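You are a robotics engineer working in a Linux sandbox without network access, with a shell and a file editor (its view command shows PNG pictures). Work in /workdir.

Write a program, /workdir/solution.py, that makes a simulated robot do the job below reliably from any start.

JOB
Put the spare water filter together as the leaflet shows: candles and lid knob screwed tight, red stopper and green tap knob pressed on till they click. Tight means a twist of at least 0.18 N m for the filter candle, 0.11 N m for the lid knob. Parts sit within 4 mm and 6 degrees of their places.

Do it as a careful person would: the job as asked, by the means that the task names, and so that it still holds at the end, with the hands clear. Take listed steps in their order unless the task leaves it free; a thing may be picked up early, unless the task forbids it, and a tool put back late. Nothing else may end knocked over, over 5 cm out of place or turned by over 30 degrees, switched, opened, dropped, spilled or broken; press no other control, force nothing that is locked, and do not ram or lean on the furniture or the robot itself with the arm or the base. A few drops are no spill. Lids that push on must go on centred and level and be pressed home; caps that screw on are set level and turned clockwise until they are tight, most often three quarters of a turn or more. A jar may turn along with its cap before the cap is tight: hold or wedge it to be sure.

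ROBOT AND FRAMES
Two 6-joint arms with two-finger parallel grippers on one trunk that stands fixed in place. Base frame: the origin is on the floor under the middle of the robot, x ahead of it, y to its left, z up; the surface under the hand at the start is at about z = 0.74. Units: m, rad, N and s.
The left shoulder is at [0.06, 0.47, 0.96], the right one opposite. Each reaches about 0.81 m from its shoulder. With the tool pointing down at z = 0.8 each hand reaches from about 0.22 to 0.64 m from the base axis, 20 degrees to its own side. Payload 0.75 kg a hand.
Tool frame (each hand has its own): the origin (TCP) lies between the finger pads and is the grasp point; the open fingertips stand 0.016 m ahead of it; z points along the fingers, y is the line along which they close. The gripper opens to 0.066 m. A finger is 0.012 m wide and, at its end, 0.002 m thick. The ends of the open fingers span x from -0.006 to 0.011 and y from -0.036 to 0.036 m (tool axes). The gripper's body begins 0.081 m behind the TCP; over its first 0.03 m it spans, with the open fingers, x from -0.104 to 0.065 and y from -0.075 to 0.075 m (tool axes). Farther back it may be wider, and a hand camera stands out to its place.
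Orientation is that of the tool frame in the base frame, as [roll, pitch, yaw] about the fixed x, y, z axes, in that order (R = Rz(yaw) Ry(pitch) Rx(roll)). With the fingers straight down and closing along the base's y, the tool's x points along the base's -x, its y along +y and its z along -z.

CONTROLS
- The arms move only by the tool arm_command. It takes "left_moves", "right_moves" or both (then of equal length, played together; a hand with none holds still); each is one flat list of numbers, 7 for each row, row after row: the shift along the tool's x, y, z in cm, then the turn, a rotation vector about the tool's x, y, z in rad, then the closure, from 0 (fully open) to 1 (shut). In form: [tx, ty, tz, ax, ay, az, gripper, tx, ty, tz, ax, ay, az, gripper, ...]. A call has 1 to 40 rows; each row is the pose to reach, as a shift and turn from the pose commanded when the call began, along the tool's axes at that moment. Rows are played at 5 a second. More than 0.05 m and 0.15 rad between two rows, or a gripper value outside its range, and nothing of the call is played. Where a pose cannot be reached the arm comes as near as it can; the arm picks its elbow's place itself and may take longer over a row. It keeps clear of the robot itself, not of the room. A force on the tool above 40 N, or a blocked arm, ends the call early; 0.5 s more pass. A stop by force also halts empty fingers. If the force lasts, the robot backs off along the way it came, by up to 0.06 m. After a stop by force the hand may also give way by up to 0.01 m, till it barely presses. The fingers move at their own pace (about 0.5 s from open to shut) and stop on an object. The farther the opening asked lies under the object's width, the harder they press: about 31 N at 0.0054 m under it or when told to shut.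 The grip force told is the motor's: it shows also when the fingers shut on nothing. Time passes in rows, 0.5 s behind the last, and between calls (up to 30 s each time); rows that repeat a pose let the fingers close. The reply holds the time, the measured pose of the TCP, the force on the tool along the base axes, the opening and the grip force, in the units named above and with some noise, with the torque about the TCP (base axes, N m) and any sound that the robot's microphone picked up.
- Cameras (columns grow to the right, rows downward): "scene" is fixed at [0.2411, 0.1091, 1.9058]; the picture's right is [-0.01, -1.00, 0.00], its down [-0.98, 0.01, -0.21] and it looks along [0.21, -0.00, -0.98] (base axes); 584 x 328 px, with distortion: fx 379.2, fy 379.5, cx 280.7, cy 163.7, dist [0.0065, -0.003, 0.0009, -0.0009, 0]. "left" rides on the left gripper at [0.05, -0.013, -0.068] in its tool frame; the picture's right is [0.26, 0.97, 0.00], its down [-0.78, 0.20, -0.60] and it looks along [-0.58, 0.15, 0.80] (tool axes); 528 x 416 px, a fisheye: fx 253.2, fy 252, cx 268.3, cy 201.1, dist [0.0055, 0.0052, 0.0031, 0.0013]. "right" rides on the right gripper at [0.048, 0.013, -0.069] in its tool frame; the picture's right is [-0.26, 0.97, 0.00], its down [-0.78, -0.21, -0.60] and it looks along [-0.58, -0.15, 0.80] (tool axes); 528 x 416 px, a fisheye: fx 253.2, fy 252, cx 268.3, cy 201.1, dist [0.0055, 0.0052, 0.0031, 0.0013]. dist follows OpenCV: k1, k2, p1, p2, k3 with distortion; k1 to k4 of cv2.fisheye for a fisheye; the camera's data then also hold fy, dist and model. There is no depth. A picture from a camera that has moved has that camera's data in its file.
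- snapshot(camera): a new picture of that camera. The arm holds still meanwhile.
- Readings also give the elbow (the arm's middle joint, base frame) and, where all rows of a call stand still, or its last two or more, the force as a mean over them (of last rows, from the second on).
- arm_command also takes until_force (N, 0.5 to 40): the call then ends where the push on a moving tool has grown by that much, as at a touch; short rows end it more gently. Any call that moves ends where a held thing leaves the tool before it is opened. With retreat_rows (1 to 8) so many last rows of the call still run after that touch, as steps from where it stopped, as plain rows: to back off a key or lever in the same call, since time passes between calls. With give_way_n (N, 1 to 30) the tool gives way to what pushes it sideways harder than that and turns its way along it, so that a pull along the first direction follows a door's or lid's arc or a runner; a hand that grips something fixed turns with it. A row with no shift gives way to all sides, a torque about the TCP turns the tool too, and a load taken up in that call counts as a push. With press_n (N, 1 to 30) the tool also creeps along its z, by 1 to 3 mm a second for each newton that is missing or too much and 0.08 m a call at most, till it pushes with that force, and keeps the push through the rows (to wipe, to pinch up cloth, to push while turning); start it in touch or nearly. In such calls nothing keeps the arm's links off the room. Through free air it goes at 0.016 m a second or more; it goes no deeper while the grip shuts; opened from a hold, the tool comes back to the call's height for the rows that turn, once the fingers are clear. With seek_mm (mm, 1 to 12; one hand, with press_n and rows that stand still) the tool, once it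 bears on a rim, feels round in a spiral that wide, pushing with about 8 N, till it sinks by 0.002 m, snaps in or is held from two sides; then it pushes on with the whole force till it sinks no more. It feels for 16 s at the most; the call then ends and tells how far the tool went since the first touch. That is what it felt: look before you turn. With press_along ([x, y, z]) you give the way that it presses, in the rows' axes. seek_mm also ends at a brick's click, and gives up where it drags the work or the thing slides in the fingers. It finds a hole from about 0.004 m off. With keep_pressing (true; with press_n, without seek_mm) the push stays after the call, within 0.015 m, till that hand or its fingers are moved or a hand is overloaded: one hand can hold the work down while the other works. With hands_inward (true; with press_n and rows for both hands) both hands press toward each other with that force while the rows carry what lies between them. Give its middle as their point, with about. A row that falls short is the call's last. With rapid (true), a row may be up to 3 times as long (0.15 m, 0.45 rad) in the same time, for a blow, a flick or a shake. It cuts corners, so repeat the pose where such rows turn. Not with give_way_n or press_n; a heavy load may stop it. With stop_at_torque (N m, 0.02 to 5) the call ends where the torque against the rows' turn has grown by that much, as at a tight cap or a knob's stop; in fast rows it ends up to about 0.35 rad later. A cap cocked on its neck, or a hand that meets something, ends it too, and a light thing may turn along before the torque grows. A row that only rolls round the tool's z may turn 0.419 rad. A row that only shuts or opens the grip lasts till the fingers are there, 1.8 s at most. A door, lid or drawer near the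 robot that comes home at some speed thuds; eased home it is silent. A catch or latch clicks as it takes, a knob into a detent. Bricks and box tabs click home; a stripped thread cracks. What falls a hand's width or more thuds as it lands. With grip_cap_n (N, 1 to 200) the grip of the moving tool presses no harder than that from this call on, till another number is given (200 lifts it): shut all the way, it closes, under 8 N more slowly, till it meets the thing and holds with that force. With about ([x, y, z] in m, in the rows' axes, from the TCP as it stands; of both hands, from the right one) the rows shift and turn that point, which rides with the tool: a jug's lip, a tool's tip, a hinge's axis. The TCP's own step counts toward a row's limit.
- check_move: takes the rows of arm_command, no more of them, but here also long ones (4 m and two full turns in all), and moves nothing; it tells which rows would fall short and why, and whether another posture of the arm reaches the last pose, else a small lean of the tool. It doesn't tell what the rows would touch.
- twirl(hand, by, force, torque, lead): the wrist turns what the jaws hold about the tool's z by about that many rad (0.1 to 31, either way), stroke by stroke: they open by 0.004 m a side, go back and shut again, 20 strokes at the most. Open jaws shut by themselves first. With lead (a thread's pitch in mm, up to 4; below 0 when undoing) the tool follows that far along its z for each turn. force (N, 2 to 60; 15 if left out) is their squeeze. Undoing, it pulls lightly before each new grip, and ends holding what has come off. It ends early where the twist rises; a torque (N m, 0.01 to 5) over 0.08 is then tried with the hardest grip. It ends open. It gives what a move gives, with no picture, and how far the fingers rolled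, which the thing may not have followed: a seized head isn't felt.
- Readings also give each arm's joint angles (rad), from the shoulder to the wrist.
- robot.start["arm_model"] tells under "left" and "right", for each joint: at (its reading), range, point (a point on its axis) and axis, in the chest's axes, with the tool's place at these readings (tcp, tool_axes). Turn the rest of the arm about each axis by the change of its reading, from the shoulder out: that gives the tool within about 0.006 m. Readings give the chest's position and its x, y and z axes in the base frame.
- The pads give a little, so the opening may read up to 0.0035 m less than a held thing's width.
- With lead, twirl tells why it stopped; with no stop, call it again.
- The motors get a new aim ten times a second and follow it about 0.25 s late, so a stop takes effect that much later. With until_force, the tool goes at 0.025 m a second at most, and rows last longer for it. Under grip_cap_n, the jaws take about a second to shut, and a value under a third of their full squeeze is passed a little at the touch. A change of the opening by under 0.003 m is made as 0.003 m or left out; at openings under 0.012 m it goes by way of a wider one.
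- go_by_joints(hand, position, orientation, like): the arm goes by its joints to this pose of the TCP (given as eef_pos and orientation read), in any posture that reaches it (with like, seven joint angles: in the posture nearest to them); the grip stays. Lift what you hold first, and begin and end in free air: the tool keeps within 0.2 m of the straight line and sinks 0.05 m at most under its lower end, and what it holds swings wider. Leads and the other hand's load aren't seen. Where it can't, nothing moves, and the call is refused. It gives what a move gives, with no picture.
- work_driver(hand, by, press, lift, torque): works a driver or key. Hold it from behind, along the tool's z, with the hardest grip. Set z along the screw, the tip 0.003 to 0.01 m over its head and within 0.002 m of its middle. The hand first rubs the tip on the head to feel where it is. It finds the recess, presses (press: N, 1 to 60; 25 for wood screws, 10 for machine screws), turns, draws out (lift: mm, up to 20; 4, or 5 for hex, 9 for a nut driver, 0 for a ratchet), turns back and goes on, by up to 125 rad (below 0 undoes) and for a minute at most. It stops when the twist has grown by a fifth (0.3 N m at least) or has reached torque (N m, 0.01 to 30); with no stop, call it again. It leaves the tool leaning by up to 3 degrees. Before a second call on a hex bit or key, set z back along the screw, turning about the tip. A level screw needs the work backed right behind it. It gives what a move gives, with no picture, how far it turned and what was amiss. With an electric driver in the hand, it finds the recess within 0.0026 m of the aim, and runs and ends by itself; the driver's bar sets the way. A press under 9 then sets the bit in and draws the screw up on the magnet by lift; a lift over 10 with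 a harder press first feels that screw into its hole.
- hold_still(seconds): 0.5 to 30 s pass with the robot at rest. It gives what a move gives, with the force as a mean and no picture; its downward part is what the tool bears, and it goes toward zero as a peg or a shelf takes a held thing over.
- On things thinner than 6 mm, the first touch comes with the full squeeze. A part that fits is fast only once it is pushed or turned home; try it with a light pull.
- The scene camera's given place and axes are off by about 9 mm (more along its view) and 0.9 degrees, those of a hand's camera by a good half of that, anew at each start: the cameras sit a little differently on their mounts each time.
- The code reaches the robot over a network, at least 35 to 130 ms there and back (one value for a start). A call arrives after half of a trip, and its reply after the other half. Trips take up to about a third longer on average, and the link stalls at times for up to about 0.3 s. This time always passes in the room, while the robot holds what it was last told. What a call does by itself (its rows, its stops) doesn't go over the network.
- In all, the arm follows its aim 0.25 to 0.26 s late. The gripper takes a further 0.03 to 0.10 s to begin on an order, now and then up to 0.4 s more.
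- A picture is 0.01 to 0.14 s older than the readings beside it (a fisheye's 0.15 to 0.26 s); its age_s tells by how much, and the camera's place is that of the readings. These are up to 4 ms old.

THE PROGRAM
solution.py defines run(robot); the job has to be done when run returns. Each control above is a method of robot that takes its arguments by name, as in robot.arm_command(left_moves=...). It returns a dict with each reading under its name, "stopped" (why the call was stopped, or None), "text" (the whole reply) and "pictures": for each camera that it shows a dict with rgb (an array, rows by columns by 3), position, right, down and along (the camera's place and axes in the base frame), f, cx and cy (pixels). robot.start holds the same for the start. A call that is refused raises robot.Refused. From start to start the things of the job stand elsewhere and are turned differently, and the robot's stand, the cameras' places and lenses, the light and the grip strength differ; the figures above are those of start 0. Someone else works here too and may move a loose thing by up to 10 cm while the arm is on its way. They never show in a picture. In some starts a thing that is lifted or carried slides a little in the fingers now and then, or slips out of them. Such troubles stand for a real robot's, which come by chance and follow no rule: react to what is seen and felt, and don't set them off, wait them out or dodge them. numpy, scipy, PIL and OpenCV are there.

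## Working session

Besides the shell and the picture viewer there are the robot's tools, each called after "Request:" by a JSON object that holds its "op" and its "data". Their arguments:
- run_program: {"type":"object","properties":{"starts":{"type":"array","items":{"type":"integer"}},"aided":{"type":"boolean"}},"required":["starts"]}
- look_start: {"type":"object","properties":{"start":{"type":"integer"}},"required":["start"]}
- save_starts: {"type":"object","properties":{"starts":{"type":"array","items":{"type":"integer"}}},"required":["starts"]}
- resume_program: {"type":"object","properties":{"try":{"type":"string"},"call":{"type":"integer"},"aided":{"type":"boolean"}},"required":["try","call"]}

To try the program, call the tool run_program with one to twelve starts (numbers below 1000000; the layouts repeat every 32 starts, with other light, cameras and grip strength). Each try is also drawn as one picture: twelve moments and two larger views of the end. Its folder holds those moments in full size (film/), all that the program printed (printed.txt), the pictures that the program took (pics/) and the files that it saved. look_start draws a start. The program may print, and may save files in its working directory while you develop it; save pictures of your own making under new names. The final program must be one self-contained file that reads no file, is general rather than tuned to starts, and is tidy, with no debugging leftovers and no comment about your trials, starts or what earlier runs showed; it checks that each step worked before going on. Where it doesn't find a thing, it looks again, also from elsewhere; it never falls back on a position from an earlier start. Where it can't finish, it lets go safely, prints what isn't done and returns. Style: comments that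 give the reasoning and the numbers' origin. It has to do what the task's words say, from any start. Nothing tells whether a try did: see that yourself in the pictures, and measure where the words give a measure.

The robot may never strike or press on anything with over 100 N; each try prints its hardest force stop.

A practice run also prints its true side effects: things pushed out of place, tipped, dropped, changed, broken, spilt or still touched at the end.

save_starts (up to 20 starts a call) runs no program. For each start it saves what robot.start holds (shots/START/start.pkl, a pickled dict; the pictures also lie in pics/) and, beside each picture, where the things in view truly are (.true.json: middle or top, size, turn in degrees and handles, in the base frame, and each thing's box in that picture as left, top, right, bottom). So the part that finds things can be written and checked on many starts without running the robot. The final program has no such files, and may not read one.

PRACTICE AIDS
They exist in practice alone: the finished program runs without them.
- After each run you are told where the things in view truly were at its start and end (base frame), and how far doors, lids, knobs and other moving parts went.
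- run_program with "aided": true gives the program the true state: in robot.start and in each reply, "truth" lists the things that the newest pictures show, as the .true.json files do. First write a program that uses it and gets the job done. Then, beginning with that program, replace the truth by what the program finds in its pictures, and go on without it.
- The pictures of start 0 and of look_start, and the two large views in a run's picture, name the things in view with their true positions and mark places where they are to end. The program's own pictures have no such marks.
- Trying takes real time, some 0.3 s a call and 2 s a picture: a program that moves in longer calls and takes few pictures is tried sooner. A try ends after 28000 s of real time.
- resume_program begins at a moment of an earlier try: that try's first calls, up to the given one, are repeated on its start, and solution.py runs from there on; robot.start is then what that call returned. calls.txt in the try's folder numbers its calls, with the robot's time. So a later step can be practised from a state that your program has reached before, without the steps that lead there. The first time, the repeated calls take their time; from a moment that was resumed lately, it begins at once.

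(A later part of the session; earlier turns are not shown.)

Request:
{"op": "run_program", "data": {"starts": [200,201,202,203,204,205,206,207,208,209,210,211], "aided": false}}

```text
start 200: the program ran to its end; ended at 2134 s after 1570 calls; force stops 0; side effects: none; picture: runs/040_start200/film.png
truly, at the start (base frame, m): filter crock middle [0.509, -0.121, 0.8], turned -94.0 degrees; mineral cartridge middle [0.535, 0.242, 0.778], turned -12.0 degrees; filter collar middle [0.503, 0.108, 0.75], turned -90.0 degrees; upper chamber middle [0.526, -0.309, 0.787], turned 3.0 degrees; filter lid middle [0.32, 0.092, 0.762], turned 87.0 degrees; candle seal middle [0.53, -0.534, 0.745], turned 127.0 degrees; candle seal middle [0.537, -0.438, 0.745], turned -96.0 degrees; tap knob middle [0.357, -0.072, 0.75], turned -53.0 degrees; blanking stopper middle [0.263, -0.562, 0.749], turned 63.0 degrees; lid knob middle [0.425, 0.329, 0.751], turned -36.0 degrees; filter candle middle [0.407, -0.45, 0.757], turned 154.0 degrees; filter candle middle [0.347, -0.257, 0.757], turned 69.0 degrees; candle holder middle [0.32, -0.435, 0.748], turned -90.0 degrees; water filter leaflet middle [0.709, 0.201, 0.873], turned -87.0 degrees
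truly, at the end (base frame, m): filter crock middle [0.334, -0.087, 0.8], turned -92.0 degrees; mineral cartridge middle [0.36, -0.088, 0.8], turned 157.0 degrees; filter collar middle [0.36, -0.088, 0.862], turned -42.0 degrees; upper chamber middle [0.36, -0.088, 0.909], turned -91.0 degrees; filter lid middle [0.36, -0.089, 0.972], turned -11.0 degrees; candle seal middle [0.348, -0.118, 0.87], turned 97.0 degrees; tap knob middle [0.239, -0.084, 0.806], turned 59.0 degrees; lid knob middle [0.36, -0.089, 0.994], turned 124.0 degrees; candle holder middle [0.314, -0.435, 0.748], turned -92.0 degrees
Setback in the step 'press the tap knob on': the crock is not where it was.
The filter is put together.

start 201: the program ran to its end; ended at 2327 s after 1637 calls; force stops 0; side effects: none; picture: runs/040_start201/film.png
truly, at the start (base frame, m): filter crock middle [0.393, 0.017, 0.8], turned -88.0 degrees; mineral cartridge middle [0.437, 0.426, 0.778], turned -131.0 degrees; filter collar middle [0.536, 0.223, 0.75], turned -70.0 degrees; upper chamber middle [0.685, -0.215, 0.787], turned 52.0 degrees; filter lid middle [0.315, 0.193, 0.762], turned -90.0 degrees; candle seal middle [0.522, -0.154, 0.745], turned 100.0 degrees; candle seal middle [0.549, -0.356, 0.745], turned 178.0 degrees; tap knob middle [0.392, -0.48, 0.75], turned -77.0 degrees; blanking stopper middle [0.227, -0.394, 0.749], turned 154.0 degrees; lid knob middle [0.282, 0.355, 0.751], turned -82.0 degrees; filter candle middle [0.311, -0.163, 0.757], turned 28.0 degrees; filter candle middle [0.444, -0.404, 0.758], turned -82.0 degrees; candle holder middle [0.384, -0.316, 0.748], turned -91.0 degrees; water filter leaflet middle [0.778, 0.156, 0.873], turned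 -89.0 degrees
truly, at the end (base frame, m): filter crock middle [0.333, -0.096, 0.8], turned -92.0 degrees; filter collar middle [0.359, -0.098, 0.862], turned -22.0 degrees; upper chamber middle [0.36, -0.099, 0.909], turned -91.0 degrees; filter lid middle [0.36, -0.098, 0.972], turned -59.0 degrees; tap knob middle [0.239, -0.093, 0.806], turned 76.0 degrees; lid knob middle [0.36, -0.098, 0.994], turned -59.0 degrees; candle holder middle [0.378, -0.32, 0.748], turned -94.0 degrees
Setback in the step 'put the upper chamber on': the right arm was stopped: stopped in row 5 (right hand): the arm was blocked; the commanded pose is now the measured one.
The filter is put together.

start 202: the program ran to its end; ended at 2030 s after 1470 calls; force stops 0; side effects: none; picture: runs/040_start202/film.png
truly, at the start (base frame, m): filter crock middle [0.475, -0.046, 0.8], turned 83.0 degrees; mineral cartridge middle [0.306, 0.323, 0.778], turned -94.0 degrees; filter collar middle [0.577, 0.162, 0.75], turned -77.0 degrees; upper chamber middle [0.703, -0.259, 0.787], turned 8.0 degrees; filter lid middle [0.351, 0.18, 0.762], turned -99.0 degrees; candle seal middle [0.492, -0.212, 0.745], turned 67.0 degrees; candle seal middle [0.685, -0.449, 0.745], turned 30.0 degrees; tap knob middle [0.453, -0.439, 0.75], turned 138.0 degrees; blanking stopper middle [0.313, -0.371, 0.749], turned -173.0 degrees; lid knob middle [0.426, 0.383, 0.751], turned 176.0 degrees; filter candle middle [0.542, -0.316, 0.757], turned -127.0 degrees; filter candle middle [0.45, -0.258, 0.757], turned -156.0 degrees; candle holder middle [0.343, -0.408, 0.748], turned -116.0 degrees
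truly, at the end (base frame, m): filter crock middle [0.351, -0.084, 0.8], turned 80.0 degrees; filter collar middle [0.326, -0.079, 0.862], turned -106.0 degrees; upper chamber middle [0.325, -0.079, 0.909], turned 80.0 degrees; filter lid middle [0.325, -0.079, 0.972], turned 127.0 degrees; tap knob middle [0.444, -0.1, 0.806], turned 114.0 degrees; lid knob middle [0.325, -0.079, 0.994], turned 7.0 degrees; candle holder middle [0.332, -0.411, 0.748], turned -113.0 degrees
The filter is put together.

start 203: the program ran to its end; ended at 1980 s after 1433 calls; force stops 0; side effects: none; picture: runs/040_start203/film.png
truly, at the start (base frame, m): filter crock middle [0.463, -0.167, 0.8], turned -84.0 degrees; mineral cartridge middle [0.515, 0.255, 0.778], turned 105.0 degrees; filter collar middle [0.579, 0.088, 0.75], turned -112.0 degrees; upper chamber middle [0.54, -0.35, 0.787], turned -90.0 degrees; filter lid middle [0.363, 0.056, 0.762], turned 87.0 degrees; candle seal middle [0.648, -0.522, 0.745], turned -132.0 degrees; candle seal middle [0.72, -0.307, 0.745], turned 110.0 degrees; tap knob middle [0.295, -0.553, 0.75], turned 90.0 degrees; blanking stopper middle [0.44, -0.451, 0.749], turned 127.0 degrees; lid knob middle [0.42, 0.178, 0.751], turned 97.0 degrees; filter candle middle [0.376, -0.299, 0.757], turned 106.0 degrees; filter candle middle [0.522, -0.548, 0.757], turned 171.0 degrees; candle holder middle [0.37, -0.485, 0.748], turned -90.0 degrees
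truly, at the end (base frame, m): filter crock middle [0.328, -0.119, 0.8], turned -84.0 degrees; mineral cartridge middle [0.354, -0.116, 0.8], turned -167.0 degrees; filter collar middle [0.353, -0.116, 0.862], turned -150.0 degrees; upper chamber middle [0.352, -0.117, 0.909], turned -84.0 degrees; filter lid middle [0.351, -0.117, 0.972], turned 39.0 degrees; tap knob middle [0.234, -0.129, 0.806], turned -85.0 degrees; blanking stopper middle [0.388, -0.113, 0.886], turned -174.0 degrees; lid knob middle [0.351, -0.117, 0.994], turned -115.0 degrees; filter candle middle [0.337, -0.088, 0.907], turned 31.0 degrees; filter candle middle [0.343, -0.148, 0.907], turned 19.0 degrees; candle holder middle [0.363, -0.484, 0.748], turned -89.0 degrees
The filter is put together.

start 204: the program ran to its end; ended at 2108 s after 1531 calls; force stops 0; side effects: none; picture: runs/040_start204/film.png
truly, at the start (base frame, m): filter crock middle [0.501, -0.043, 0.8], turned 0.0 degrees; mineral cartridge middle [0.461, 0.376, 0.778], turned 59.0 degrees; filter collar middle [0.507, 0.182, 0.75], turned -75.0 degrees; upper chamber middle [0.487, -0.244, 0.787], turned -85.0 degrees; filter lid middle [0.289, 0.158, 0.762], turned -94.0 degrees; candle seal middle [0.407, -0.381, 0.745], turned 106.0 degrees; candle seal middle [0.558, -0.387, 0.745], turned -22.0 degrees; tap knob middle [0.287, 0.006, 0.75], turned 135.0 degrees; blanking stopper middle [0.567, -0.455, 0.749], turned -42.0 degrees; lid knob middle [0.345, 0.323, 0.751], turned 132.0 degrees; filter candle middle [0.427, -0.512, 0.757], turned -43.0 degrees; filter candle middle [0.34, -0.114, 0.757], turned 5.0 degrees; candle holder middle [0.32, -0.385, 0.748], turned -90.0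 degrees
truly, at the end (base frame, m): filter crock middle [0.299, -0.079, 0.8], turned 1.0 degrees; filter collar middle [0.298, -0.055, 0.862], turned -95.0 degrees; upper chamber middle [0.298, -0.054, 0.909], turned 1.0 degrees; filter lid middle [0.297, -0.054, 0.972], turned -43.0 degrees; tap knob middle [0.3, -0.174, 0.806], turned 115.0 degrees; lid knob middle [0.297, -0.054, 0.994], turned 179.0 degrees; candle holder middle [0.318, -0.384, 0.748], turned -92.0 degrees
Setback in the step 'place the crock': the tap knob is not where it was.
The filter is put together.

start 205: the program ran to its end; ended at 2169 s after 1508 calls; force stops 0; side effects: none; picture: runs/040_start205/film.png
truly, at the start (base frame, m): filter crock middle [0.518, -0.043, 0.8], turned -96.0 degrees; mineral cartridge middle [0.471, 0.314, 0.778], turned -141.0 degrees; filter collar middle [0.544, 0.169, 0.75], turned 85.0 degrees; upper chamber middle [0.629, -0.271, 0.787], turned 6.0 degrees; filter lid middle [0.347, 0.154, 0.762], turned -88.0 degrees; candle seal middle [0.536, -0.402, 0.745], turned 77.0 degrees; tap knob middle [0.298, -0.533, 0.75], turned -171.0 degrees; blanking stopper middle [0.471, -0.304, 0.749], turned -146.0 degrees; lid knob middle [0.542, 0.387, 0.751], turned -19.0 degrees; filter candle middle [0.437, -0.186, 0.757], turned 93.0 degrees; filter candle middle [0.452, -0.366, 0.757], turned 106.0 degrees; candle holder middle [0.37, -0.385, 0.748], turned -90.0 degrees
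truly, at the end (base frame, m): filter crock middle [0.326, -0.082, 0.8], turned -96.0 degrees; filter collar middle [0.353, -0.084, 0.862], turned 95.0 degrees; upper chamber middle [0.353, -0.085, 0.909], turned -97.0 degrees; filter lid middle [0.354, -0.084, 0.972], turned 117.0 degrees; tap knob middle [0.232, -0.072, 0.806], turned -158.0 degrees; lid knob middle [0.354, -0.084, 0.994], turned -177.0 degrees; candle holder middle [0.364, -0.387, 0.748], turned -89.0 degrees
The filter is put together.

start 206: the program ran to its end; ended at 2068 s after 1485 calls; force stops 0; side effects: none; picture: runs/040_start206/film.png
truly, at the start (base frame, m): filter crock middle [0.435, -0.055, 0.8], turned -77.0 degrees; mineral cartridge middle [0.438, 0.303, 0.778], turned 16.0 degrees; filter collar middle [0.541, 0.178, 0.75], turned -89.0 degrees; upper chamber middle [0.7, -0.227, 0.787], turned -160.0 degrees; filter lid middle [0.334, 0.163, 0.762], turned -90.0 degrees; candle seal middle [0.499, -0.227, 0.745], turned 41.0 degrees; candle seal middle [0.555, -0.437, 0.745], turned -138.0 degrees; tap knob middle [0.277, -0.234, 0.75], turned 121.0 degrees; blanking stopper middle [0.337, -0.269, 0.749], turned -143.0 degrees; lid knob middle [0.423, 0.388, 0.751], turned -21.0 degrees; filter candle middle [0.421, -0.502, 0.757], turned 166.0 degrees; filter candle middle [0.536, -0.341, 0.757], turned -11.0 degrees; candle holder middle [0.37, -0.385, 0.748], turned -90.0 degrees
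truly, at the end (base frame, m): filter crock middle [0.324, -0.095, 0.8], turned -79.0 degrees; filter collar middle [0.35, -0.09, 0.862], turned -29.0 degrees; upper chamber middle [0.349, -0.092, 0.909], turned -80.0 degrees; filter lid middle [0.35, -0.092, 0.972], turned 174.0 degrees; tap knob middle [0.232, -0.112, 0.806], turned -174.0 degrees; lid knob middle [0.35, -0.092, 0.994], turned 60.0 degrees; candle holder middle [0.366, -0.39, 0.748], turned -89.0 degrees
The filter is put together.

start 207: the program ran to its end; ended at 2353 s after 1719 calls; force stops 0; side effects: none; picture: runs/040_start207/film.png
truly, at the start (base frame, m): filter crock middle [0.484, 0.05, 0.8], turned -90.0 degrees; mineral cartridge middle [0.628, 0.424, 0.778], turned -73.0 degrees; filter collar middle [0.541, 0.292, 0.75], turned -91.0 degrees; upper chamber middle [0.597, -0.195, 0.787], turned -139.0 degrees; filter lid middle [0.358, 0.265, 0.762], turned -91.0 degrees; candle seal middle [0.498, -0.474, 0.745], turned 17.0 degrees; candle seal middle [0.575, -0.389, 0.745], turned -40.0 degrees; tap knob middle [0.619, -0.042, 0.75], turned -159.0 degrees; blanking stopper middle [0.298, -0.387, 0.749], turned 138.0 degrees; lid knob middle [0.419, 0.442, 0.751], turned 178.0 degrees; filter candle middle [0.32, -0.094, 0.757], turned -44.0 degrees; filter candle middle [0.326, 0.119, 0.757], turned -100.0 degrees; candle holder middle [0.37, -0.285, 0.748], turned -90.0 degrees
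truly, at the end (base frame, m): filter crock middle [0.331, -0.082, 0.8], turned -87.0 degrees; filter collar middle [0.356, -0.08, 0.862], turned 126.0 degrees; upper chamber middle [0.355, -0.081, 0.909], turned -83.0 degrees; filter lid middle [0.355, -0.082, 0.972], turned 125.0 degrees; tap knob middle [0.237, -0.087, 0.806], turned 30.0 degrees; lid knob middle [0.355, -0.082, 0.994], turned -161.0 degrees; candle holder middle [0.358, -0.29, 0.748], turned -94.0 degrees
The filter is put together.

start 208: the program ran to its end; ended at 2037 s after 1492 calls; force stops 0; side effects: none; picture: runs/040_start208/film.png
truly, at the start (base frame, m): filter crock middle [0.413, -0.026, 0.8], turned -88.0 degrees; mineral cartridge middle [0.298, 0.354, 0.778], turned 117.0 degrees; filter collar middle [0.531, 0.282, 0.75], turned -3.0 degrees; upper chamber middle [0.548, -0.21, 0.787], turned -83.0 degrees; filter lid middle [0.326, 0.198, 0.762], turned -3.0 degrees; candle seal middle [0.261, -0.181, 0.745], turned -83.0 degrees; candle seal middle [0.398, -0.313, 0.745], turned 172.0 degrees; tap knob middle [0.337, -0.188, 0.75], turned 100.0 degrees; blanking stopper middle [0.428, -0.304, 0.749], turned 14.0 degrees; lid knob middle [0.369, 0.365, 0.751], turned 53.0 degrees; filter candle middle [0.665, -0.373, 0.757], turned 40.0 degrees; filter candle middle [0.474, -0.4, 0.757], turned 9.0 degrees; candle holder middle [0.32, -0.335, 0.748], turned -90.0 degrees; water filter leaflet middle [0.765, 0.114, 0.873], turned -82.0 degrees
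truly, at the end (base frame, m): filter crock middle [0.33, -0.092, 0.8], turned -92.0 degrees; filter collar middle [0.355, -0.095, 0.862], turned -144.0 degrees; upper chamber middle [0.355, -0.093, 0.909], turned -92.0 degrees; filter lid middle [0.355, -0.094, 0.972], turned -154.0 degrees; tap knob middle [0.236, -0.089, 0.806], turned 103.0 degrees; lid knob middle [0.355, -0.094, 0.994], turned -47.0 degrees; candle holder middle [0.315, -0.338, 0.748], turned -92.0 degrees
The filter is put together.

start 209: the program ran to its end; ended at 639 s after 456 calls; force stops 0; side effects: none; picture: runs/040_start209/film.png
truly, at the start (base frame, m): filter crock middle [0.554, 0.052, 0.8], turned -70.0 degrees; mineral cartridge middle [0.282, 0.377, 0.778], turned -5.0 degrees; filter collar middle [0.563, 0.272, 0.75], turned -102.0 degrees; upper chamber middle [0.521, -0.161, 0.787], turned -4.0 degrees; filter lid middle [0.362, 0.255, 0.762], turned -90.0 degrees; candle seal middle [0.715, -0.219, 0.745], turned -83.0 degrees; candle seal middle [0.453, -0.427, 0.745], turned -112.0 degrees; tap knob middle [0.698, -0.126, 0.75], turned -55.0 degrees; blanking stopper middle [0.498, -0.432, 0.749], turned -14.0 degrees; lid knob middle [0.525, 0.506, 0.751], turned 112.0 degrees; filter candle middle [0.44, -0.365, 0.757], turned -160.0 degrees; filter candle middle [0.537, -0.364, 0.757], turned -35.0 degrees; candle holder middle [0.37, -0.285, 0.748], turned -90.0 degrees
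truly, at the end (base frame, m): filter crock middle [0.309, -0.074, 0.8], turned -69.0 degrees; mineral cartridge middle [0.282, 0.377, 0.778], turned -5.0 degrees; filter collar middle [0.563, 0.272, 0.75], turned -102.0 degrees; upper chamber middle [0.514, -0.014, 0.787], turned -84.0 degrees; filter lid middle [0.362, 0.255, 0.762], turned -90.0 degrees; candle seal middle [0.715, -0.219, 0.745], turned -83.0 degrees; candle seal middle [0.453, -0.427, 0.745], turned -112.0 degrees; tap knob middle [0.687, -0.076, 0.75], turned -60.0 degrees; blanking stopper middle [0.498, -0.432, 0.749], turned -14.0 degrees; lid knob middle [0.277, -0.254, 0.751], turned -123.0 degrees; filter candle middle [0.44, -0.365, 0.757], turned -160.0 degrees; filter candle middle [0.537, -0.364, 0.757], turned -35.0 degrees; candle holder middle [0.37, -0.285, 0.748], turned -90.0 degrees
Setback in the step 'press the tap knob on': the tap knob is not where it was.
Setback in the step 'press the tap knob on': no way was found to take the tap knob where it has to go.
Giving up: no way was found to take the tap knob where it has to go. Not done: press the tap knob on; put the cartridge in; put the collar on; put the upper chamber on; line the upper chamber up; press the stopper in; put the first seal on; put the second seal on; screw the first candle in; screw the second candle in; line the upper chamber up again; put the lid on; screw the lid knob on; centre the lid; take the hands away.

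start 210: the program ran to its end; ended at 2319 s after 1698 calls; force stops 0; side effects: none; picture: runs/040_start210/film.png
truly, at the start (base frame, m): filter crock middle [0.504, 0.036, 0.8], turned -90.0 degrees; mineral cartridge middle [0.307, 0.409, 0.778], turned -40.0 degrees; filter collar middle [0.596, 0.244, 0.75], turned 174.0 degrees; upper chamber middle [0.496, -0.194, 0.787], turned -91.0 degrees; filter lid middle [0.376, 0.24, 0.762], turned -88.0 degrees; candle seal middle [0.684, -0.308, 0.745], turned 152.0 degrees; candle seal middle [0.644, -0.37, 0.745], turned -100.0 degrees; tap knob middle [0.338, 0.126, 0.75], turned -94.0 degrees; blanking stopper middle [0.649, -0.225, 0.749], turned 80.0 degrees; lid knob middle [0.533, 0.37, 0.751], turned -159.0 degrees; filter candle middle [0.315, -0.008, 0.757], turned -13.0 degrees; filter candle middle [0.687, -0.083, 0.757], turned 64.0 degrees; candle holder middle [0.37, -0.285, 0.748], turned -90.0 degrees
truly, at the end (base frame, m): filter crock middle [0.331, -0.08, 0.8], turned -90.0 degrees; filter collar middle [0.356, -0.079, 0.862], turned -177.0 degrees; upper chamber middle [0.354, -0.08, 0.909], turned -87.0 degrees; filter lid middle [0.355, -0.08, 0.972], turned 145.0 degrees; tap knob middle [0.237, -0.079, 0.806], turned 9.0 degrees; lid knob middle [0.355, -0.08, 0.994], turned -88.0 degrees; candle holder middle [0.357, -0.291, 0.748], turned -93.0 degrees
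Setback in the step 'put the collar on': the collar is not where it was.
The filter is put together.

start 211: the program ran to its end; ended at 2384 s after 1677 calls; force stops 0; side effects: none; picture: runs/040_start211/film.png
truly, at the start (base frame, m): filter crock middle [0.457, 0.05, 0.8], turned 104.0 degrees; mineral cartridge middle [0.444, 0.382, 0.778], turned 27.0 degrees; filter collar middle [0.515, 0.253, 0.75], turned -90.0 degrees; upper chamber middle [0.519, -0.153, 0.787], turned -95.0 degrees; filter lid middle [0.3, 0.257, 0.762], turned -96.0 degrees; candle seal middle [0.392, -0.165, 0.745], turned -31.0 degrees; candle seal middle [0.406, -0.468, 0.745], turned -13.0 degrees; tap knob middle [0.274, -0.009, 0.75], turned -159.0 degrees; blanking stopper middle [0.479, -0.309, 0.749], turned -150.0 degrees; lid knob middle [0.301, 0.425, 0.751], turned -90.0 degrees; filter candle middle [0.394, -0.316, 0.757], turned -156.0 degrees; filter candle middle [0.304, -0.453, 0.757], turned 170.0 degrees; candle holder middle [0.32, -0.285, 0.748], turned -90.0 degrees
truly, at the end (base frame, m): filter crock middle [0.318, -0.064, 0.8], turned 104.0 degrees; filter collar middle [0.292, -0.072, 0.862], turned 163.0 degrees; upper chamber middle [0.292, -0.072, 0.909], turned 102.0 degrees; filter lid middle [0.293, -0.071, 0.972], turned 81.0 degrees; tap knob middle [0.409, -0.041, 0.806], turned -8.0 degrees; lid knob middle [0.293, -0.071, 0.994], turned 121.0 degrees; candle holder middle [0.316, -0.288, 0.748], turned -92.0 degrees
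The filter is put together.
```

View /workdir/runs/040_start209/film.png

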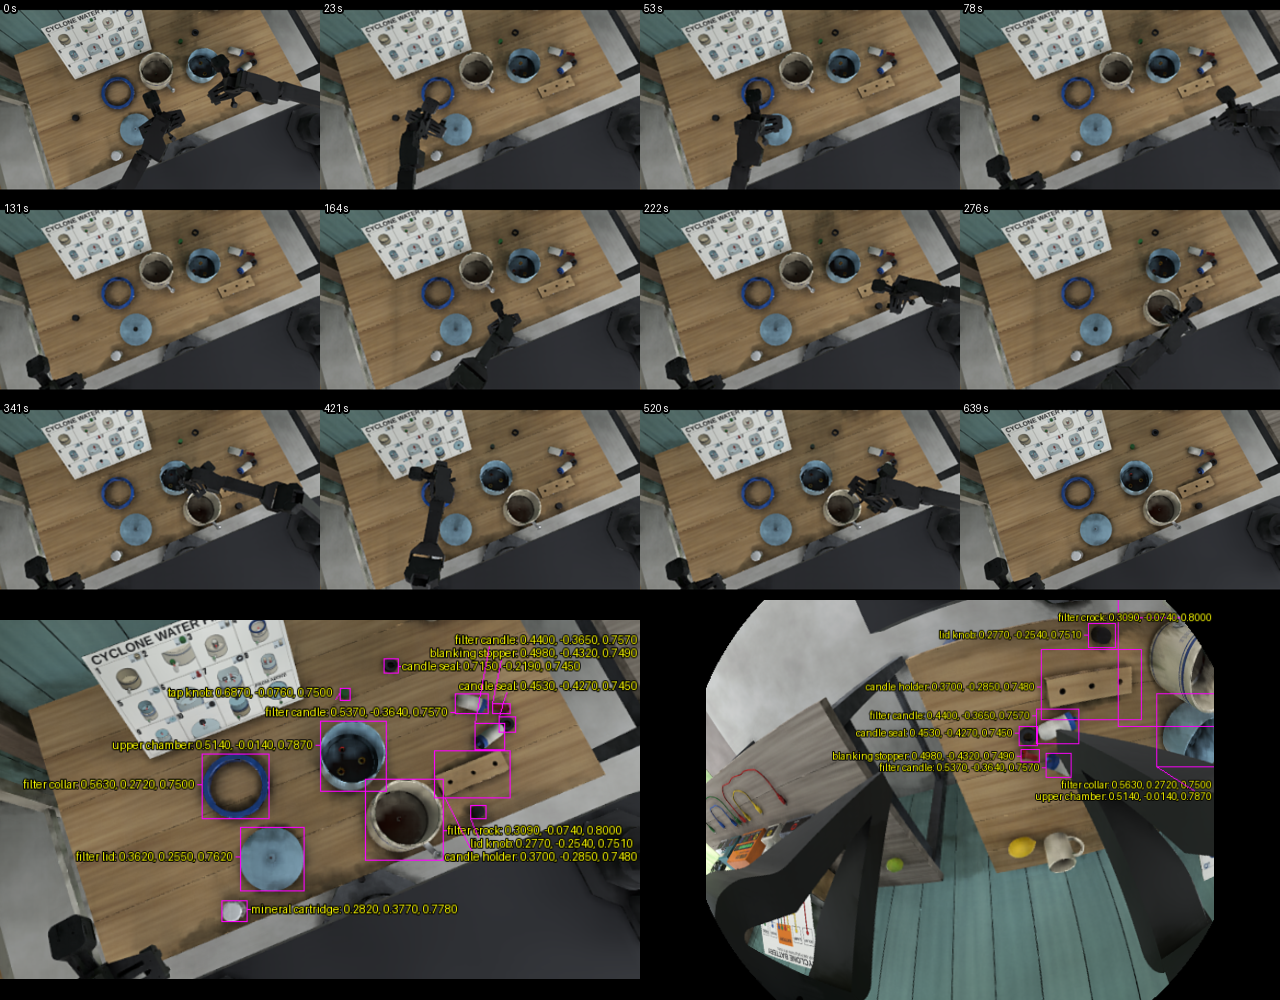

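```bash
cd /workdir; ls runs/040_start209 | head -20; cp solution.py solution_040.py; cat src/e_plan.py
```

```text
calls.txt
film
film.png
pics
printed.txt
solution.py


# ----------------------------------------------------------------------------
# Planning: grasps, resting places, routes and the building site
# ----------------------------------------------------------------------------

# The gripper's body in the tool frame (rail, motor, camera, wrist), and the middle line of the forearm.
BODY = np.vstack([Block((-28, -75, -105), (28, 75, -78)).skin(12 * MM),
                  Block((-118, -25, -135), (-28, 25, -92)).skin(15 * MM),
                  Block((44, -36, -97), (66, 36, -68)).skin(12 * MM), cylinder(40, -220, -135).skin(18 * MM)])
BODY_CORNERS = BODY[ConvexHull(BODY).vertices]
FOREARM_LINE, FOREARM_RADIUS = np.linspace(0.1, FOREARM, 6)[:, None] * UP, 0.04
# Where the plate under the arms ends, with the margin that the robot keeps from it: toward the table, and upward.
PLATE_FRONT, PLATE_TOP = 0.187, 0.847
FAR = 0.07  # beyond this a gap is simply wide
OVERHEAD = 0.13  # a height over the table that clears all that somebody may have moved unseen; the crock is tallest
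TIP_ROOM = 1 * MM  # kept between the fingertips and the table
PARK = np.array([-0.1, -0.55, 1.9, 0, 1.75, 0])
TURNS = spin("z", np.arange(0, 360, 15) * DEG)
LEANS = np.r_[0, np.outer([5, 10, 20, 30, 35, 40, 45, 50, 60, 75, 90], [1, -1]).ravel()] * DEG
STACK = Kind("filter", [cylinder(81, 0, 245)])  # the room that the finished filter takes
HOP = 3.0  # the cost of setting a thing down and taking it anew, in units of Arm.strain


class Hold:
    """How a kind of thing is held, in mm: the point `pad` (tool x, z) goes to this radius and height on the thing,
    which is `width` thick there, and the fingers open by `play` more. The hand may lean about the line of closing;
    when seating, by `lean` degrees at most. That line is level, or slants by `slant` degrees at most. The hand comes
    from the thing's top end, or from its foot if `end` is 180."""

    def __init__(self, radius, height, width, pad, lean=0, play=22, slant=8, end=0):
        self.width, self.slant = width * MM, slant * DEG
        self.seating = abs(LEANS) < (lean + 1) * DEG
        self.opening = min(self.width + play * MM, FULL_OPENING)
        self.release = min(self.width + 10 * MM, FULL_OPENING)
        # The full squeeze comes 5.4 mm under the width, and the pads give by 3.5 mm; under 12 mm the jaws simply shut.
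        self.squeeze = self.width - 10 * MM if width > 22 else 0
        sides = shift(y=np.unique([-radius, radius]) * MM, z=height * MM) @ spin("x", end * DEG)
        points = (TURNS[:, None] @ sides).reshape(-1, 4, 4)
        # Tool poses in the thing's frame, by lean and by direction.
        self.grasps = points @ (spin("y", np.pi - LEANS) @ shift(-pad[0] * MM, 0, -pad[1] * MM))[:, None]


# Parts that are screwed lie on the tool's axis (pad x = 0) and are held without lean, so that the wrist can turn them.
HOLDS = {
    CROCK: Hold(75, 108, 6, (3, 4), lean=45),
    TAP_KNOB: Hold(0, 11, 23, (3, 8), lean=20),
    CARTRIDGE: Hold(0, 62, 44, (3, 5), lean=20),
    COLLAR: Hold(73.5, 14, 14.5, (3, 9), lean=30),
    CHAMBER: Hold(74, 84, 4, (3, 4), lean=30),
    STOPPER: Hold(0, 32, 14, (3, 10), lean=20),
    SEAL: Hold(14, 7, 9, (4.3, 14.5), lean=20, play=14),  # by its wall, so that it stays round
    CANDLE: Hold(0, 66, 34.5, (0, 11)),  # by the fingertips, so that the fingers turn clear of the chamber's rim
    LID: Hold(0, 28, 22.5, (3, 11), lean=30),
    LID_KNOB: Hold(0, 11, 31, (0, 10)),
}
# Shallow holds with little play, which only serve to bring a thing out of a tight or far spot, or off its head.
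PINCHES = {
    TAP_KNOB: [Hold(0, height, 23, (4, 14), play=10, slant=31, end=end) for height, end in ((14, 0), (6, 180))],
    CARTRIDGE: [Hold(0, height, 44, (4, 12), play=12, slant=slant, end=end)
                for height, slant, end in ((66, 8, 0), (60, 46, 0), (16, 46, 180))],
    STOPPER: [Hold(0, height, 14, (4, 13), play=10, slant=31, end=end) for height in (21, 28, 36) for end in (0, 180)],
    SEAL: [Hold(0, 6, 28, (4, 13), play=20)],  # the grip squashes its 36 mm to 28
    CANDLE: [Hold(0, height, 35, (4, 12), play=12, slant=46, end=end) for height in (14, 40, 66) for end in (0, 180)],
    LID_KNOB: [Hold(0, height, 31, (4, 14), play=12, slant=31, end=end) for height, end in ((15, 0), (7, 180))],
}


def finger_points(opening):
    """Points along the fingers' edges. Touches on the table put the tips 3 mm beyond where the camera sees them end."""
    corners = finger_corners(opening, 3)
    corners[:, 0, :, 2] += 3 * MM
    return corners.reshape(-1, 3)


def hand_points(opening):
    return np.vstack([finger_points(opening), BODY])


def lean_of(T):
    return np.arccos(np.clip(-T[..., 2, 2], -1, 1))


def off_table(T, opening):
    """Tool poses, raised as far as it takes to keep the fingertips off the table."""
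    lowest = apply(T, finger_points(opening).reshape(2, -1, 3)[:, :28].reshape(-1, 3))[..., 2].min(-1)
    return shift(z=np.maximum(TABLE + TIP_ROOM - lowest, 0)) @ T


def gaps(points, things):
    """How far each point is from the things and from the robot's plate."""
    flat = points.reshape(-1, 3)
    gap = np.minimum(np.maximum(flat[:, 0] - PLATE_FRONT, flat[:, 2] - PLATE_TOP), FAR)
    for thing in things:
        offset = flat - thing.middle
        near = np.flatnonzero(np.einsum("ni,ni->n", offset, offset) < (thing.kind.reach + FAR) ** 2)
        if len(near):
            gap[near] = np.minimum(gap[near], thing.distance(flat[near]))
    return gap.reshape(points.shape[:-1])


def arm_gaps(arm, q, riding, things):
    """For each posture the gaps of the points that ride with the tool, and of the forearm; then the lowest height."""
    chain = arm.chain(q + arm.offsets)
    points, forearm = apply(arm.base @ chain[-1], riding), apply(arm.base @ chain[2], FOREARM_LINE)
    to_trunk = np.maximum(norm((points - arm.shoulder)[..., :2]) - 0.1, points[..., 2] - arm.shoulder[2] - 0.05)
    return (np.c_[np.minimum(gaps(points, things), to_trunk), gaps(forearm, things) - FOREARM_RADIUS],
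            points[..., 2].min(1) - TABLE)


def reach_cost(arm, T, hold):
    """How good tool poses are for an arm. It must also reach 3 cm higher and keep its body off the table. It had best
    point straight down; a lean of 49 to 58 degrees toward the camera, which then looks over the work, is a last resort.
    """
    cost = np.full(T.shape[:-2], np.inf)
    ok = (abs(T[..., 2, 1]) < np.sin(hold.slant)) & (T[..., 2, 0] > -0.85)
    ok[ok] = apply(T[ok], BODY_CORNERS)[..., 2].min(-1) > TABLE + 0.008
    T = T[ok]
    cost[ok] = (np.maximum(arm.strain(arm.ik(T)), arm.strain(arm.ik(shift(z=0.03) @ T)))
                + (lean_of(T) / (30 * DEG)) ** 2 + HOP * (T[:, 2, 0] < -0.75))
    return cost


def pose_cost(arm, T, hold, opening, things, slack=0.0):
    """reach_cost, plus a cost for all that comes within 1 cm of the hand, there or on the last 3 cm down. The
    gripper's body is known less exactly than the fingers, so it counts as 5 mm larger."""
    cost = reach_cost(arm, T, hold)
    for height in (0, 0.03):
        ok = np.isfinite(cost)
        if ok.any():
            gap, _ = arm_gaps(arm, arm.ik(shift(z=height) @ T[ok]), hand_points(opening), things)
            gap[:, -len(BODY) - len(FOREARM_LINE):] -= 5 * MM
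            crowding = 0.15 * (np.maximum(1 - gap / 0.01, 0) ** 3).sum(1)
            cost[ok] += np.where(gap.min(1) > 0.5 * MM - slack, crowding, np.inf)
    return cost


def room_beside(taken):
    return CELL * cv2.distanceTransform((taken == 0).astype(np.uint8), cv2.DIST_L2, 5)


class Seat:
    """Where a thing belongs: a pose in its carrier's frame (or the base frame). If keyed, its turn matters too."""

    def __init__(self, carrier, offset, keyed=False):
        self.carrier, self.offset, self.keyed = carrier, offset, keyed

    @property
    def T(self):
        return self.offset if self.carrier is None else self.carrier.T @ self.offset


class Move:
    """One pick and place: the cheapest of a hold's grasps (or of those given), and the seat that it leads to."""

    def __init__(self, thing, arm, hold, costs, target, grasps=None):
        self.thing, self.arm, self.hold, self.target, self.cost = thing, arm, hold, target, costs.min()
        self.grasp = (hold.grasps if grasps is None else grasps)[np.unravel_index(costs.argmin(), costs.shape)]

    @property
    def tool(self):
        return off_table(self.thing.T @ self.grasp, self.hold.opening)

    @property
    def pinched(self):
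        """The thing's pose in the tool frame once the pads, closing now, have brought it to their middle."""
        held = inv(self.arm.tool) @ self.thing.T
        return shift(y=-apply(held, self.grasp[:3, 3])[1]) @ held


def cheapest(moves):
    return min((move for move in moves if np.isfinite(move.cost)), key=lambda move: move.cost, default=None)


class Planner:
    def __init__(self, arms):
        self.arms, self.world, self.table = arms, [], None
        self.failed = []  # tool poses in which a grasp has gone wrong

    def standing(self, *without):
        return [thing for thing in self.world if thing.arm is None and thing not in without]

    def things(self, kind):
        return [thing for thing in self.world if thing.kind is kind]

    def costs_at(self, arm, thing, hold, T, opening, without=None):
        """pose_cost of each grasp on the thing, were it to lie at T. The table must not keep the pads off the thing.
        Whatever has spoilt one grasp is likely to spoil those that put the camera within 4 cm of the same place."""
        tools = off_table(T @ hold.grasps, opening)
        raised = (tools - T @ hold.grasps)[..., 2, 3]
        cost = pose_cost(arm, tools, hold, opening, self.standing(thing, without) + [Thing(thing.kind, T)])
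        for tool in self.failed:
            cost += HOP * (norm(((tools - tool) @ arm.mount)[..., :3, 3]) < 0.04)
        return np.where(raised < max(5.5 * MM, hold.width / 5 + MM), cost + (raised / (5 * MM)) ** 2, np.inf)

    def resting_places(self, thing):
        """Seats where a thing can be set down: free spots on the table, and the holder's free holes if it has a stud.
        Spots where it has rested before are left out, so that no plan goes round in a circle."""
        kind, seats = thing.kind, []
        free = room_beside(sum(footprint(apply(other.T, other.kind.skin)) for other in self.standing(thing)))
        for spot in thing.rested:
            free[norm((CELLS - spot)[..., :2]) < 0.03] = 0
        for rest in kind.rests if thing.lies else kind.rests[:1]:
            rest, upright = shift(*-apply(rest, kind.middle)[:2]) @ rest, rest[2, 2] > 0.9
            size, brink = (kind.radius, -0.01) if upright else (kind.reach, 0.01)
            room = np.minimum(free, self.table - brink) - size
            # 3 cm of room lets the fingers in from any side; the big parts are taken by their tops and need less.
            roomy = (room > (0.012 if kind.big else 0.03)) & (CELLS[..., 0] < 0.62)
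            grid = (slice(None, None, 5 if upright else 9),) * 2
            seats += [Seat(None, shift(*cell) @ turn @ rest) for cell in CELLS[grid][roomy[grid]]
                      for turn in TURNS[::24 if upright else 3]]
        for holder in self.things(HOLDER) if kind.stud else []:
            holes = [Seat(holder, hole @ shift(z=-kind.stud)) for hole in HOLDER_HOLES]
            seats += [hole for hole in holes if gaps(hole.T[:3, 3] + np.array([[0, 0, 0.03]]),
                                                     self.standing(thing, holder)).min() > 0.025]
        return seats

    def next_move(self, thing, seat=None, takers=(), keep_clear=None):
        """The first move on the cheapest way of a thing to its seat.

        One grasp does not always serve: a thing may have to change hands, or be stood up, so it may rest on the way.
        Without a seat, it is to end where one of the takers can take it and the map keep_clear allows it."""
        hold = HOLDS[thing.kind]
        pick = {arm: self.costs_at(arm, thing, hold, thing.T, hold.opening) for arm in self.arms}
        finish = {arm: np.full(hold.grasps.shape[:2], np.inf) for arm in self.arms}
        if seat:
            for arm in self.arms:
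                finish[arm][hold.seating] = self.costs_at(arm, thing, hold, seat.T, hold.release)[hold.seating]
            if not np.isfinite(list(finish.values())).any():
                return self.make_room(thing, seat.T, [hold])
        keyed = seat and seat.keyed
        moves = [Move(thing, arm, hold, pick[arm] + (finish[arm] if keyed else finish[arm].min(1)[:, None]), seat)
                 for arm in self.arms]
        if min(move.cost for move in moves) > HOP + 1:
            moves += self.detours(thing, pick, finish, takers, keep_clear)
        return (cheapest(moves) or self.way_out(thing, norm(CELLS - thing.middle) - 0.06)
                or self.make_room(thing, thing.T, [hold] + PINCHES.get(thing.kind, [])))

    def detours(self, thing, pick, finish, takers, keep_clear):
        """Moves for next_move that lead by way of a resting place. A thing is round, so all that a grasp carries from
        one place to the next is its lean, and the cost from each place on comes out of a few rounds of minima."""
        hold, places = HOLDS[thing.kind], self.resting_places(thing)
        if not places or not np.isfinite(list(pick.values())).any():
            return []
        poses = np.array([place.T for place in places])
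        tools = poses[:, None, None] @ hold.grasps[:, ::1 if poses[:, 2, 2].min() < 0.9 else 3]
        detour = norm(poses[:, :2, 3] - thing.middle[:2])[:, None]
        cost = {arm: reach_cost(arm, tools, hold).min(2) + detour for arm in self.arms}
        stay = np.full(len(places), np.inf)
        if takers:
            allowed = keep_clear[cell_of(apply(poses, thing.kind.middle))] > thing.kind.reach + 0.015
            stay[allowed] = np.min([cost[arm][allowed].min(1) for arm in takers], 0)
        checked = np.zeros(len(places), bool)
        while True:
            onward = stay
            for _ in range(3):
                carried = {arm: np.minimum(finish[arm].min(1), HOP + (cost[arm] + onward[:, None]).min(0))
                           for arm in cost}
                onward = np.min([stay] + [(cost[arm] + carried[arm]).min(1) for arm in cost], 0)
            totals = [HOP + (pick[arm].min(1) + cost[arm]).min(1) + onward for arm in cost]
            side, k = np.unravel_index(np.argmin(totals), np.shape(totals))
            if checked[k] or not np.isfinite(totals[side][k]):
                arm = self.arms[side]
                return [Move(thing, arm, hold, HOP + pick[arm] + cost[arm][k][:, None] + onward[k], places[k])]
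            # So far that place was judged by reach alone; now its neighbours count too.
            checked[k] = True
            for arm in cost:
                cost[arm][k] = self.costs_at(arm, thing, hold, poses[k], hold.opening).min(1) + detour[k]
            if np.isfinite(stay[k]):
                stay[k] = min(cost[arm][k].min() for arm in takers)

    def way_out(self, thing, keep_clear):
        """A move, by any hold, to an open place near by where the thing is easy to take and the map keep_clear allows
        it. A thing that has fallen over is stood up if that can be done."""
        proper, kind = HOLDS[thing.kind], thing.kind
        places = [place for place in self.resting_places(thing)
                  if not place.carrier and keep_clear[cell_of(apply(place.T, kind.middle))] > kind.reach + 0.015]
        if not places:
            return None
        poses = np.array([place.T for place in places])
        tools = poses[:, None, None] @ proper.grasps[np.isin(abs(LEANS), (0, 90 * DEG)), ::3]
        drawback = (np.maximum(1 - gaps(poses[:, :3, 3] + 0.02 * UP, self.standing(thing)) / FAR, 0)
                    + 3 * norm(poses[:, :3, 3] - thing.middle) + 4 * HOP * (poses[:, 2, 2] < 0.9))
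        moves = []
        for arm in self.arms:
            ease = reach_cost(arm, tools, proper).min((1, 2)) + drawback
            for hold in [proper] + PINCHES.get(kind, []):
                pick = self.costs_at(arm, thing, hold, thing.T, hold.opening) + (hold is not proper)
                if np.isfinite(pick).any():
                    rough = reach_cost(arm, poses[:, None, None] @ hold.grasps[:, ::3], hold).min(2)
                    for k in np.argsort(ease + (pick.min(1) + rough).min(1))[:8]:
                        put = self.costs_at(arm, thing, hold, poses[k], hold.opening).min(1)
                        moves.append(Move(thing, arm, hold, pick + put[:, None] + ease[k], places[k]))
        return cheapest(moves)

    def make_room(self, thing, T, holds):
        """A move that takes away what keeps the hands from a thing at T; if no single thing does, the nearest one."""
        spot = apply(T, thing.kind.middle)
        loose = [other for other in self.standing(thing)
                 if other.kind in HOLDS and other.kind is not CROCK and not other.fitted]
        loose.sort(key=lambda other: norm(other.middle - spot) - other.kind.reach)
        for other in loose[:4]:
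            best = cheapest(Move(Thing(thing.kind, T), arm, hold,
                                 self.costs_at(arm, thing, hold, T, hold.opening, other), None)
                            for arm in self.arms for hold in holds)
            if best:
                move = self.way_out(other, room_beside(footprint(apply(best.tool, hand_points(best.hold.opening)))))
                if move:
                    return move
        move = loose and norm(loose[0].middle - spot) < 0.15 and self.way_out(loose[0], norm(CELLS - spot) - 0.08)
        if not move:
            raise Trouble(f"no way was found to take the {thing.name} where it has to go")
        return move

    def seating_turn(self, arm, seat):
        """The seat, turned about its axis as suits the arm and its present hold best, or None if no turn does. The hold
        is a few millimetres off the planned one, so the margins of the plan may be used up here."""
        thing = arm.held
        turns = np.eye(4)[None] if seat.keyed else spin("z", np.arange(0, 360, 5) * DEG)
        tools = seat.T @ turns @ inv(thing.T)
        cost = pose_cost(arm, tools, thing.hold, thing.hold.release, self.standing(), 4 * MM)
        if not np.isfinite(cost.min()):
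            return None
        if thing.kind in (CANDLE, LID_KNOB) and seat.carrier and seat.carrier.fitted:
            cost += 0.3 * arm.sign * np.nan_to_num(arm.ik(tools)[:, 5])  # room for a long first stroke of screwing
        return Seat(seat.carrier, seat.offset @ turns[cost.argmin()], seat.keyed)

    def place_aside(self, arm):
        """The nearest resting place that suits the present hold on a thing."""
        thing, places = arm.held, self.resting_places(arm.held)
        poses = np.array([place.T for place in places]).reshape(-1, 1, 4, 4)
        cost = (reach_cost(arm, poses @ TURNS @ inv(thing.T), thing.hold).min(1)
                + 3 * norm(poses[:, 0, :3, 3] - arm.tool[:3, 3]))
        for k in np.argsort(cost)[:20]:
            if self.seating_turn(arm, places[k]):
                return places[k]
        raise Trouble(f"there is no place to put the {thing.name} down")

    def column(self, arm, T):
        """Postures from T upward in steps of 2.5 cm; where reach runs out, the hand leans away from the shoulder."""
        outward = np.arctan2(*(T[:2, 3] - arm.shoulder[:2])[::-1])
        leans = shift(*T[:3, 3]) @ spin("z", outward) @ spin("y", -np.arange(0, 50, 2.5) * DEG) @ spin("z", -outward)
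        q = arm.ik(shift(z=np.arange(0, 0.23, 0.025))[:, None] @ leans @ shift(*-T[:3, 3]) @ T)
        strain = arm.strain(q) + 0.1 * np.arange(len(leans))
        postures = [q[0, 0]]
        for level, costs in zip(q[1:], strain[1:]):
            if not np.isfinite(costs.min()) or abs(level[costs.argmin()] - postures[-1]).max() > 0.6:
                break
            postures.append(level[costs.argmin()])
        return np.array(postures)

    def veering(self, arm, column, riding):
        """A column that steps sideways, 6 mm a level, till it keeps 15 mm from things; it ends where it is blocked."""
        things, aside = self.standing(), np.zeros(3)
        postures, least = [column[0]], min(arm_gaps(arm, column[:1], riding, things)[0].min(), 2 * MM) - 1.5 * MM
        for level in column[1:]:
            options = aside + np.vstack([np.zeros(3), 6 * MM * circle(8)])
            q = arm.ik(shift(*options.T) @ arm.fk(level))
            reached = np.isfinite(arm.strain(q))
            if not reached.any():
                break
            options, q = options[reached], q[reached]
            gap = arm_gaps(arm, q, riding, things)[0].min(1)
            k = np.argmax(np.minimum(gap, 0.015) - 0.2 * norm(options))
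            if gap[k] < least:
                break
            aside = options[k]
            postures.append(q[k])
        return np.array(postures)

    def route(self, arm, goal):
        """A way to the tool pose goal as three lines of postures: up, across and down."""
        things, riding = self.standing(), hand_points(arm.width)
        if arm.held:
            skin = arm.held.kind.skin
            riding = np.vstack([riding, apply(arm.held.T, skin[::len(skin) // 400 + 1])])

        def across(a, b):
            """The cost of a straight line of postures. It keeps 2 cm from things, as the arm trails and sags by about
            1 cm, and if long stays OVERHEAD."""
            length = norm(np.diff(apply(arm.fk(np.linspace(a, b, 9)), BODY[::40]), axis=0)).max(1).sum()
            gap, height = arm_gaps(arm, np.linspace(a, b, int(length / 0.012) + 2), riding, things)
            need = min(0.02, 0.002 + length / 4)
            if min(gap.min(), height.min()) < need / 3:
                return np.inf
            return length + 50 * max(need - gap.min(), 0) + 10 * max(min(OVERHEAD, length / 2) - height.min(), 0)

        up, down = (self.veering(arm, self.column(arm, T), riding) for T in (arm.tool, goal))
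        best = (np.inf, 0, 0, [])
        for i, j in sorted(np.ndindex(len(up), len(down)), key=sum):
            if 0.025 * (i + j) + norm(arm.fk(up[i])[:3, 3] - arm.fk(down[j])[:3, 3]) < best[0] - 0.05:
                best = min(best, (0.025 * (i + j) + across(up[i], down[j]), i, j, []))
        if best[0] > 1.2:
            # No good straight line: try by way of a posture that is drawn in and high.
            for share, drawn_in in product((0.5, 0, 1), ((-0.5, 1.6, 0, 1.6), (-0.7, 1.4, 0, 1.7))):
                via = up[-1] + share * (down[-1] - up[-1])
                via[1:5] = drawn_in
                cost = 0.025 * (len(up) + len(down)) + across(up[-1], via) + across(via, down[-1])
                if cost < best[0]:
                    best = (cost, len(up) - 1, len(down) - 1, [via])
        cost, i, j, via = best
        if not np.isfinite(cost):
            raise Mishap(f"the {arm.side} arm has no free way")
        return up[1:i + 1], np.array(via + [down[j]]), down[:j][::-1]

    def viewpoint(self, place, distance, arms, unlike):
        """An arm and a tool pose that show a place ahead of the fingers, from another side than the views `unlike`."""
        leans = np.concatenate([np.eye(4)[None]] + [TURNS[::2] @ spin("y", a * DEG) for a in (15, 30, 45)])
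        axes = (leans[:, None] @ spin("y", np.pi) @ TURNS[::2]).reshape(-1, 4, 4)
        tools = np.concatenate([shift(*place) @ axes @ shift(-0.02, 0, -distance - more) for more in (0, 0.06)])
        options = []
        for arm in arms:
            q, eyes = arm.ik(tools), (tools @ arm.mount)[:, :3, 3]
            cost = (arm.strain(q) + (angle_between(eyes - place, UP) / (30 * DEG)) ** 2 + 8 * norm(eyes - place)
                    + 0.1 * abs(q - arm.q).sum(1) + 0.5 * (abs(arm.q - PARK).max() < 0.1))
            for view in unlike:
                cost += 4 * np.exp(-(angle_between(eyes - place, view.camera[:3, 3] - place) / (20 * DEG)) ** 2)
            for k in np.argsort(np.nan_to_num(cost, nan=np.inf))[:40]:
                if np.isfinite(cost[k]):
                    gap, height = arm_gaps(arm, q[k][None], hand_points(FULL_OPENING), self.standing())
                    hidden = any(solid.hides(apply(inv(thing.T), place[None]), apply(inv(thing.T), eyes[k]))[0]
                                 for thing in self.standing() if thing.distance(place[None])[0] > 2 * MM
                                 for solid in thing.kind.solids)
                    if min(gap.min(), height[0] - 0.02) > 0.02:
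                        options.append((cost[k] + 5 * hidden, arm, tools[k]))
        return min(options, key=lambda option: option[0], default=(0, None, None))[1:]

    def in_the_way(self, crock, site):
        """The things that must move before the crock is drawn to the site, each with the arms that are to take it
        later and a map of where it may go: those on the crock's way, and those that the finished filter would put out
        of reach."""
        room, stack = self.swept(crock, site), [Thing(STACK, shift(*site))]
        found = []
        for thing in self.standing(crock):
            if thing.kind in HOLDS and not thing.fitted:
                hold = HOLDS[thing.kind]
                # The lid knob needs the right arm, which alone can point down over the site.
                takers = self.arms if thing.kind in (TAP_KNOB, CARTRIDGE, COLLAR, LID) else self.arms[1:]
                tools = off_table(thing.T @ hold.grasps, hold.opening)
                early = thing.kind in (TAP_KNOB, CARTRIDGE, COLLAR, CHAMBER)
                now = min(pose_cost(arm, tools, hold, hold.opening, []).min() for arm in self.arms)
                later = min(pose_cost(arm, tools, hold, hold.opening, [] if early else stack).min() for arm in takers)
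                if room[footprint(apply(thing.T, thing.kind.skin)) > 0].min(initial=1) < 0.012 or later > now + 2:
                    aside = np.minimum(room, norm(CELLS - site) - 0.17)
                    found.append((thing, takers, aside * ((CELLS[..., 1] < site[1]) | (len(takers) > 1))))
        # From the right, which frees the middle for handing over.
        return sorted(found, key=lambda entry: entry[0].middle[1])

    def swept(self, crock, site):
        """For each cell, its distance from the ground over which the crock and its tap slide to the site."""
        taken = 0
        for solids in (crock.kind.solids[:1], TAP):
            skin = apply(crock.T, np.vstack([solid.skin(20 * MM) for solid in solids]))
            taken = taken | footprint(np.vstack([skin, skin + site - crock.T[:3, 3] * [1, 1, 0] - TABLE * UP]))
        return room_beside(taken)

    def choose_site(self, crock):
        """Where to build. A hand that points down reaches 0.55 m at the height of the lid knob, and the sockets lie
        3 cm off the middle, so the site should be within 0.49 m of the right shoulder, and then as near the left one as
        can be."""
        peg = apply(crock.T, PEG[:3, 3]) - crock.T[:3, 3]
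        right, left = (norm((CELLS - SHOULDER[side])[..., :2]) for side in ("right", "left"))
        cost = (np.maximum(right - 0.47, 0) / 0.025) ** 2 + (np.maximum(left - 0.57, 0) / 0.05) ** 2
        cost[(self.table < CROCK.radius + 5 * MM) | (CELLS[..., 0] < PLATE_FRONT + max(0.11, 0.045 - peg[0]))] = np.inf
        prints = {thing: footprint(apply(thing.T, thing.kind.skin)) > 0 for thing in self.standing(crock)}
        options = []
        for k in np.argsort(cost[::2, ::2], None)[:150]:
            site, total = CELLS[::2, ::2].reshape(-1, 3)[k], cost[::2, ::2].flat[k]
            room = self.swept(crock, site)
            for thing, cells in prints.items():
                gap = room[cells].min(initial=1)
                if thing.kind in HOLDS:
                    total += (gap < 0.012) * (3 if thing.kind.big else 1)
                else:
                    total += np.inf if gap < 0.008 else max(0.035 - gap, 0) / 0.01
            options.append((total, k))
        total, k = min(options)
        if not np.isfinite(total):
            raise Trouble("there is no room to build within the arms' reach")
        return CELLS[::2, ::2].reshape(-1, 3)[k]

    def drag_leg(self, crock, site):
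        """The grasp (as a move) and the shift that bring the crock farthest toward the site. The grasp is on the
        leading side of the rim, so that the crock trails straight behind it."""
        way, hold = (site - crock.T[:3, 3]) * [1, 1, 0], HOLDS[CROCK]
        leading = hold.grasps[hold.seating]
        leading = leading[(abs(leading[..., 1, 1]) > 0.999) & (leading[..., 1, 3] > 0)]  # those on the +y side
        headings = np.arctan2(way[1], way[0]) - np.pi / 2 + np.array([0, 8, -8]) * DEG
        tools = (shift(*crock.T[:3, 3]) @ spin("z", headings)[:, None] @ leading).reshape(-1, 4, 4)
        shares, options = np.linspace(0, 1, 11), []
        others = [thing for thing in self.standing() if thing.root is not crock]
        for arm in self.arms:
            cost = np.array([pose_cost(arm, shift(*way * share) @ tools, hold, hold.opening, others)
                             for share in shares])
            cost += np.repeat([0, 0.5, 0.5], len(leading))
            worst = np.maximum.accumulate(cost) + 40 * norm(way) * (1 - shares[:, None]) + HOP * (shares[:, None] < 1)
            leg = way * shares[1 + worst[1:].min(1).argmin()]
            options.append((Move(crock, arm, hold, worst[1:].min(0), None, inv(crock.T) @ tools), leg))
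        move, leg = min(options, key=lambda option: option[0].cost)
        if not np.isfinite(move.cost):
            raise Trouble("no arm can draw the crock nearer")
        return move, leg
```

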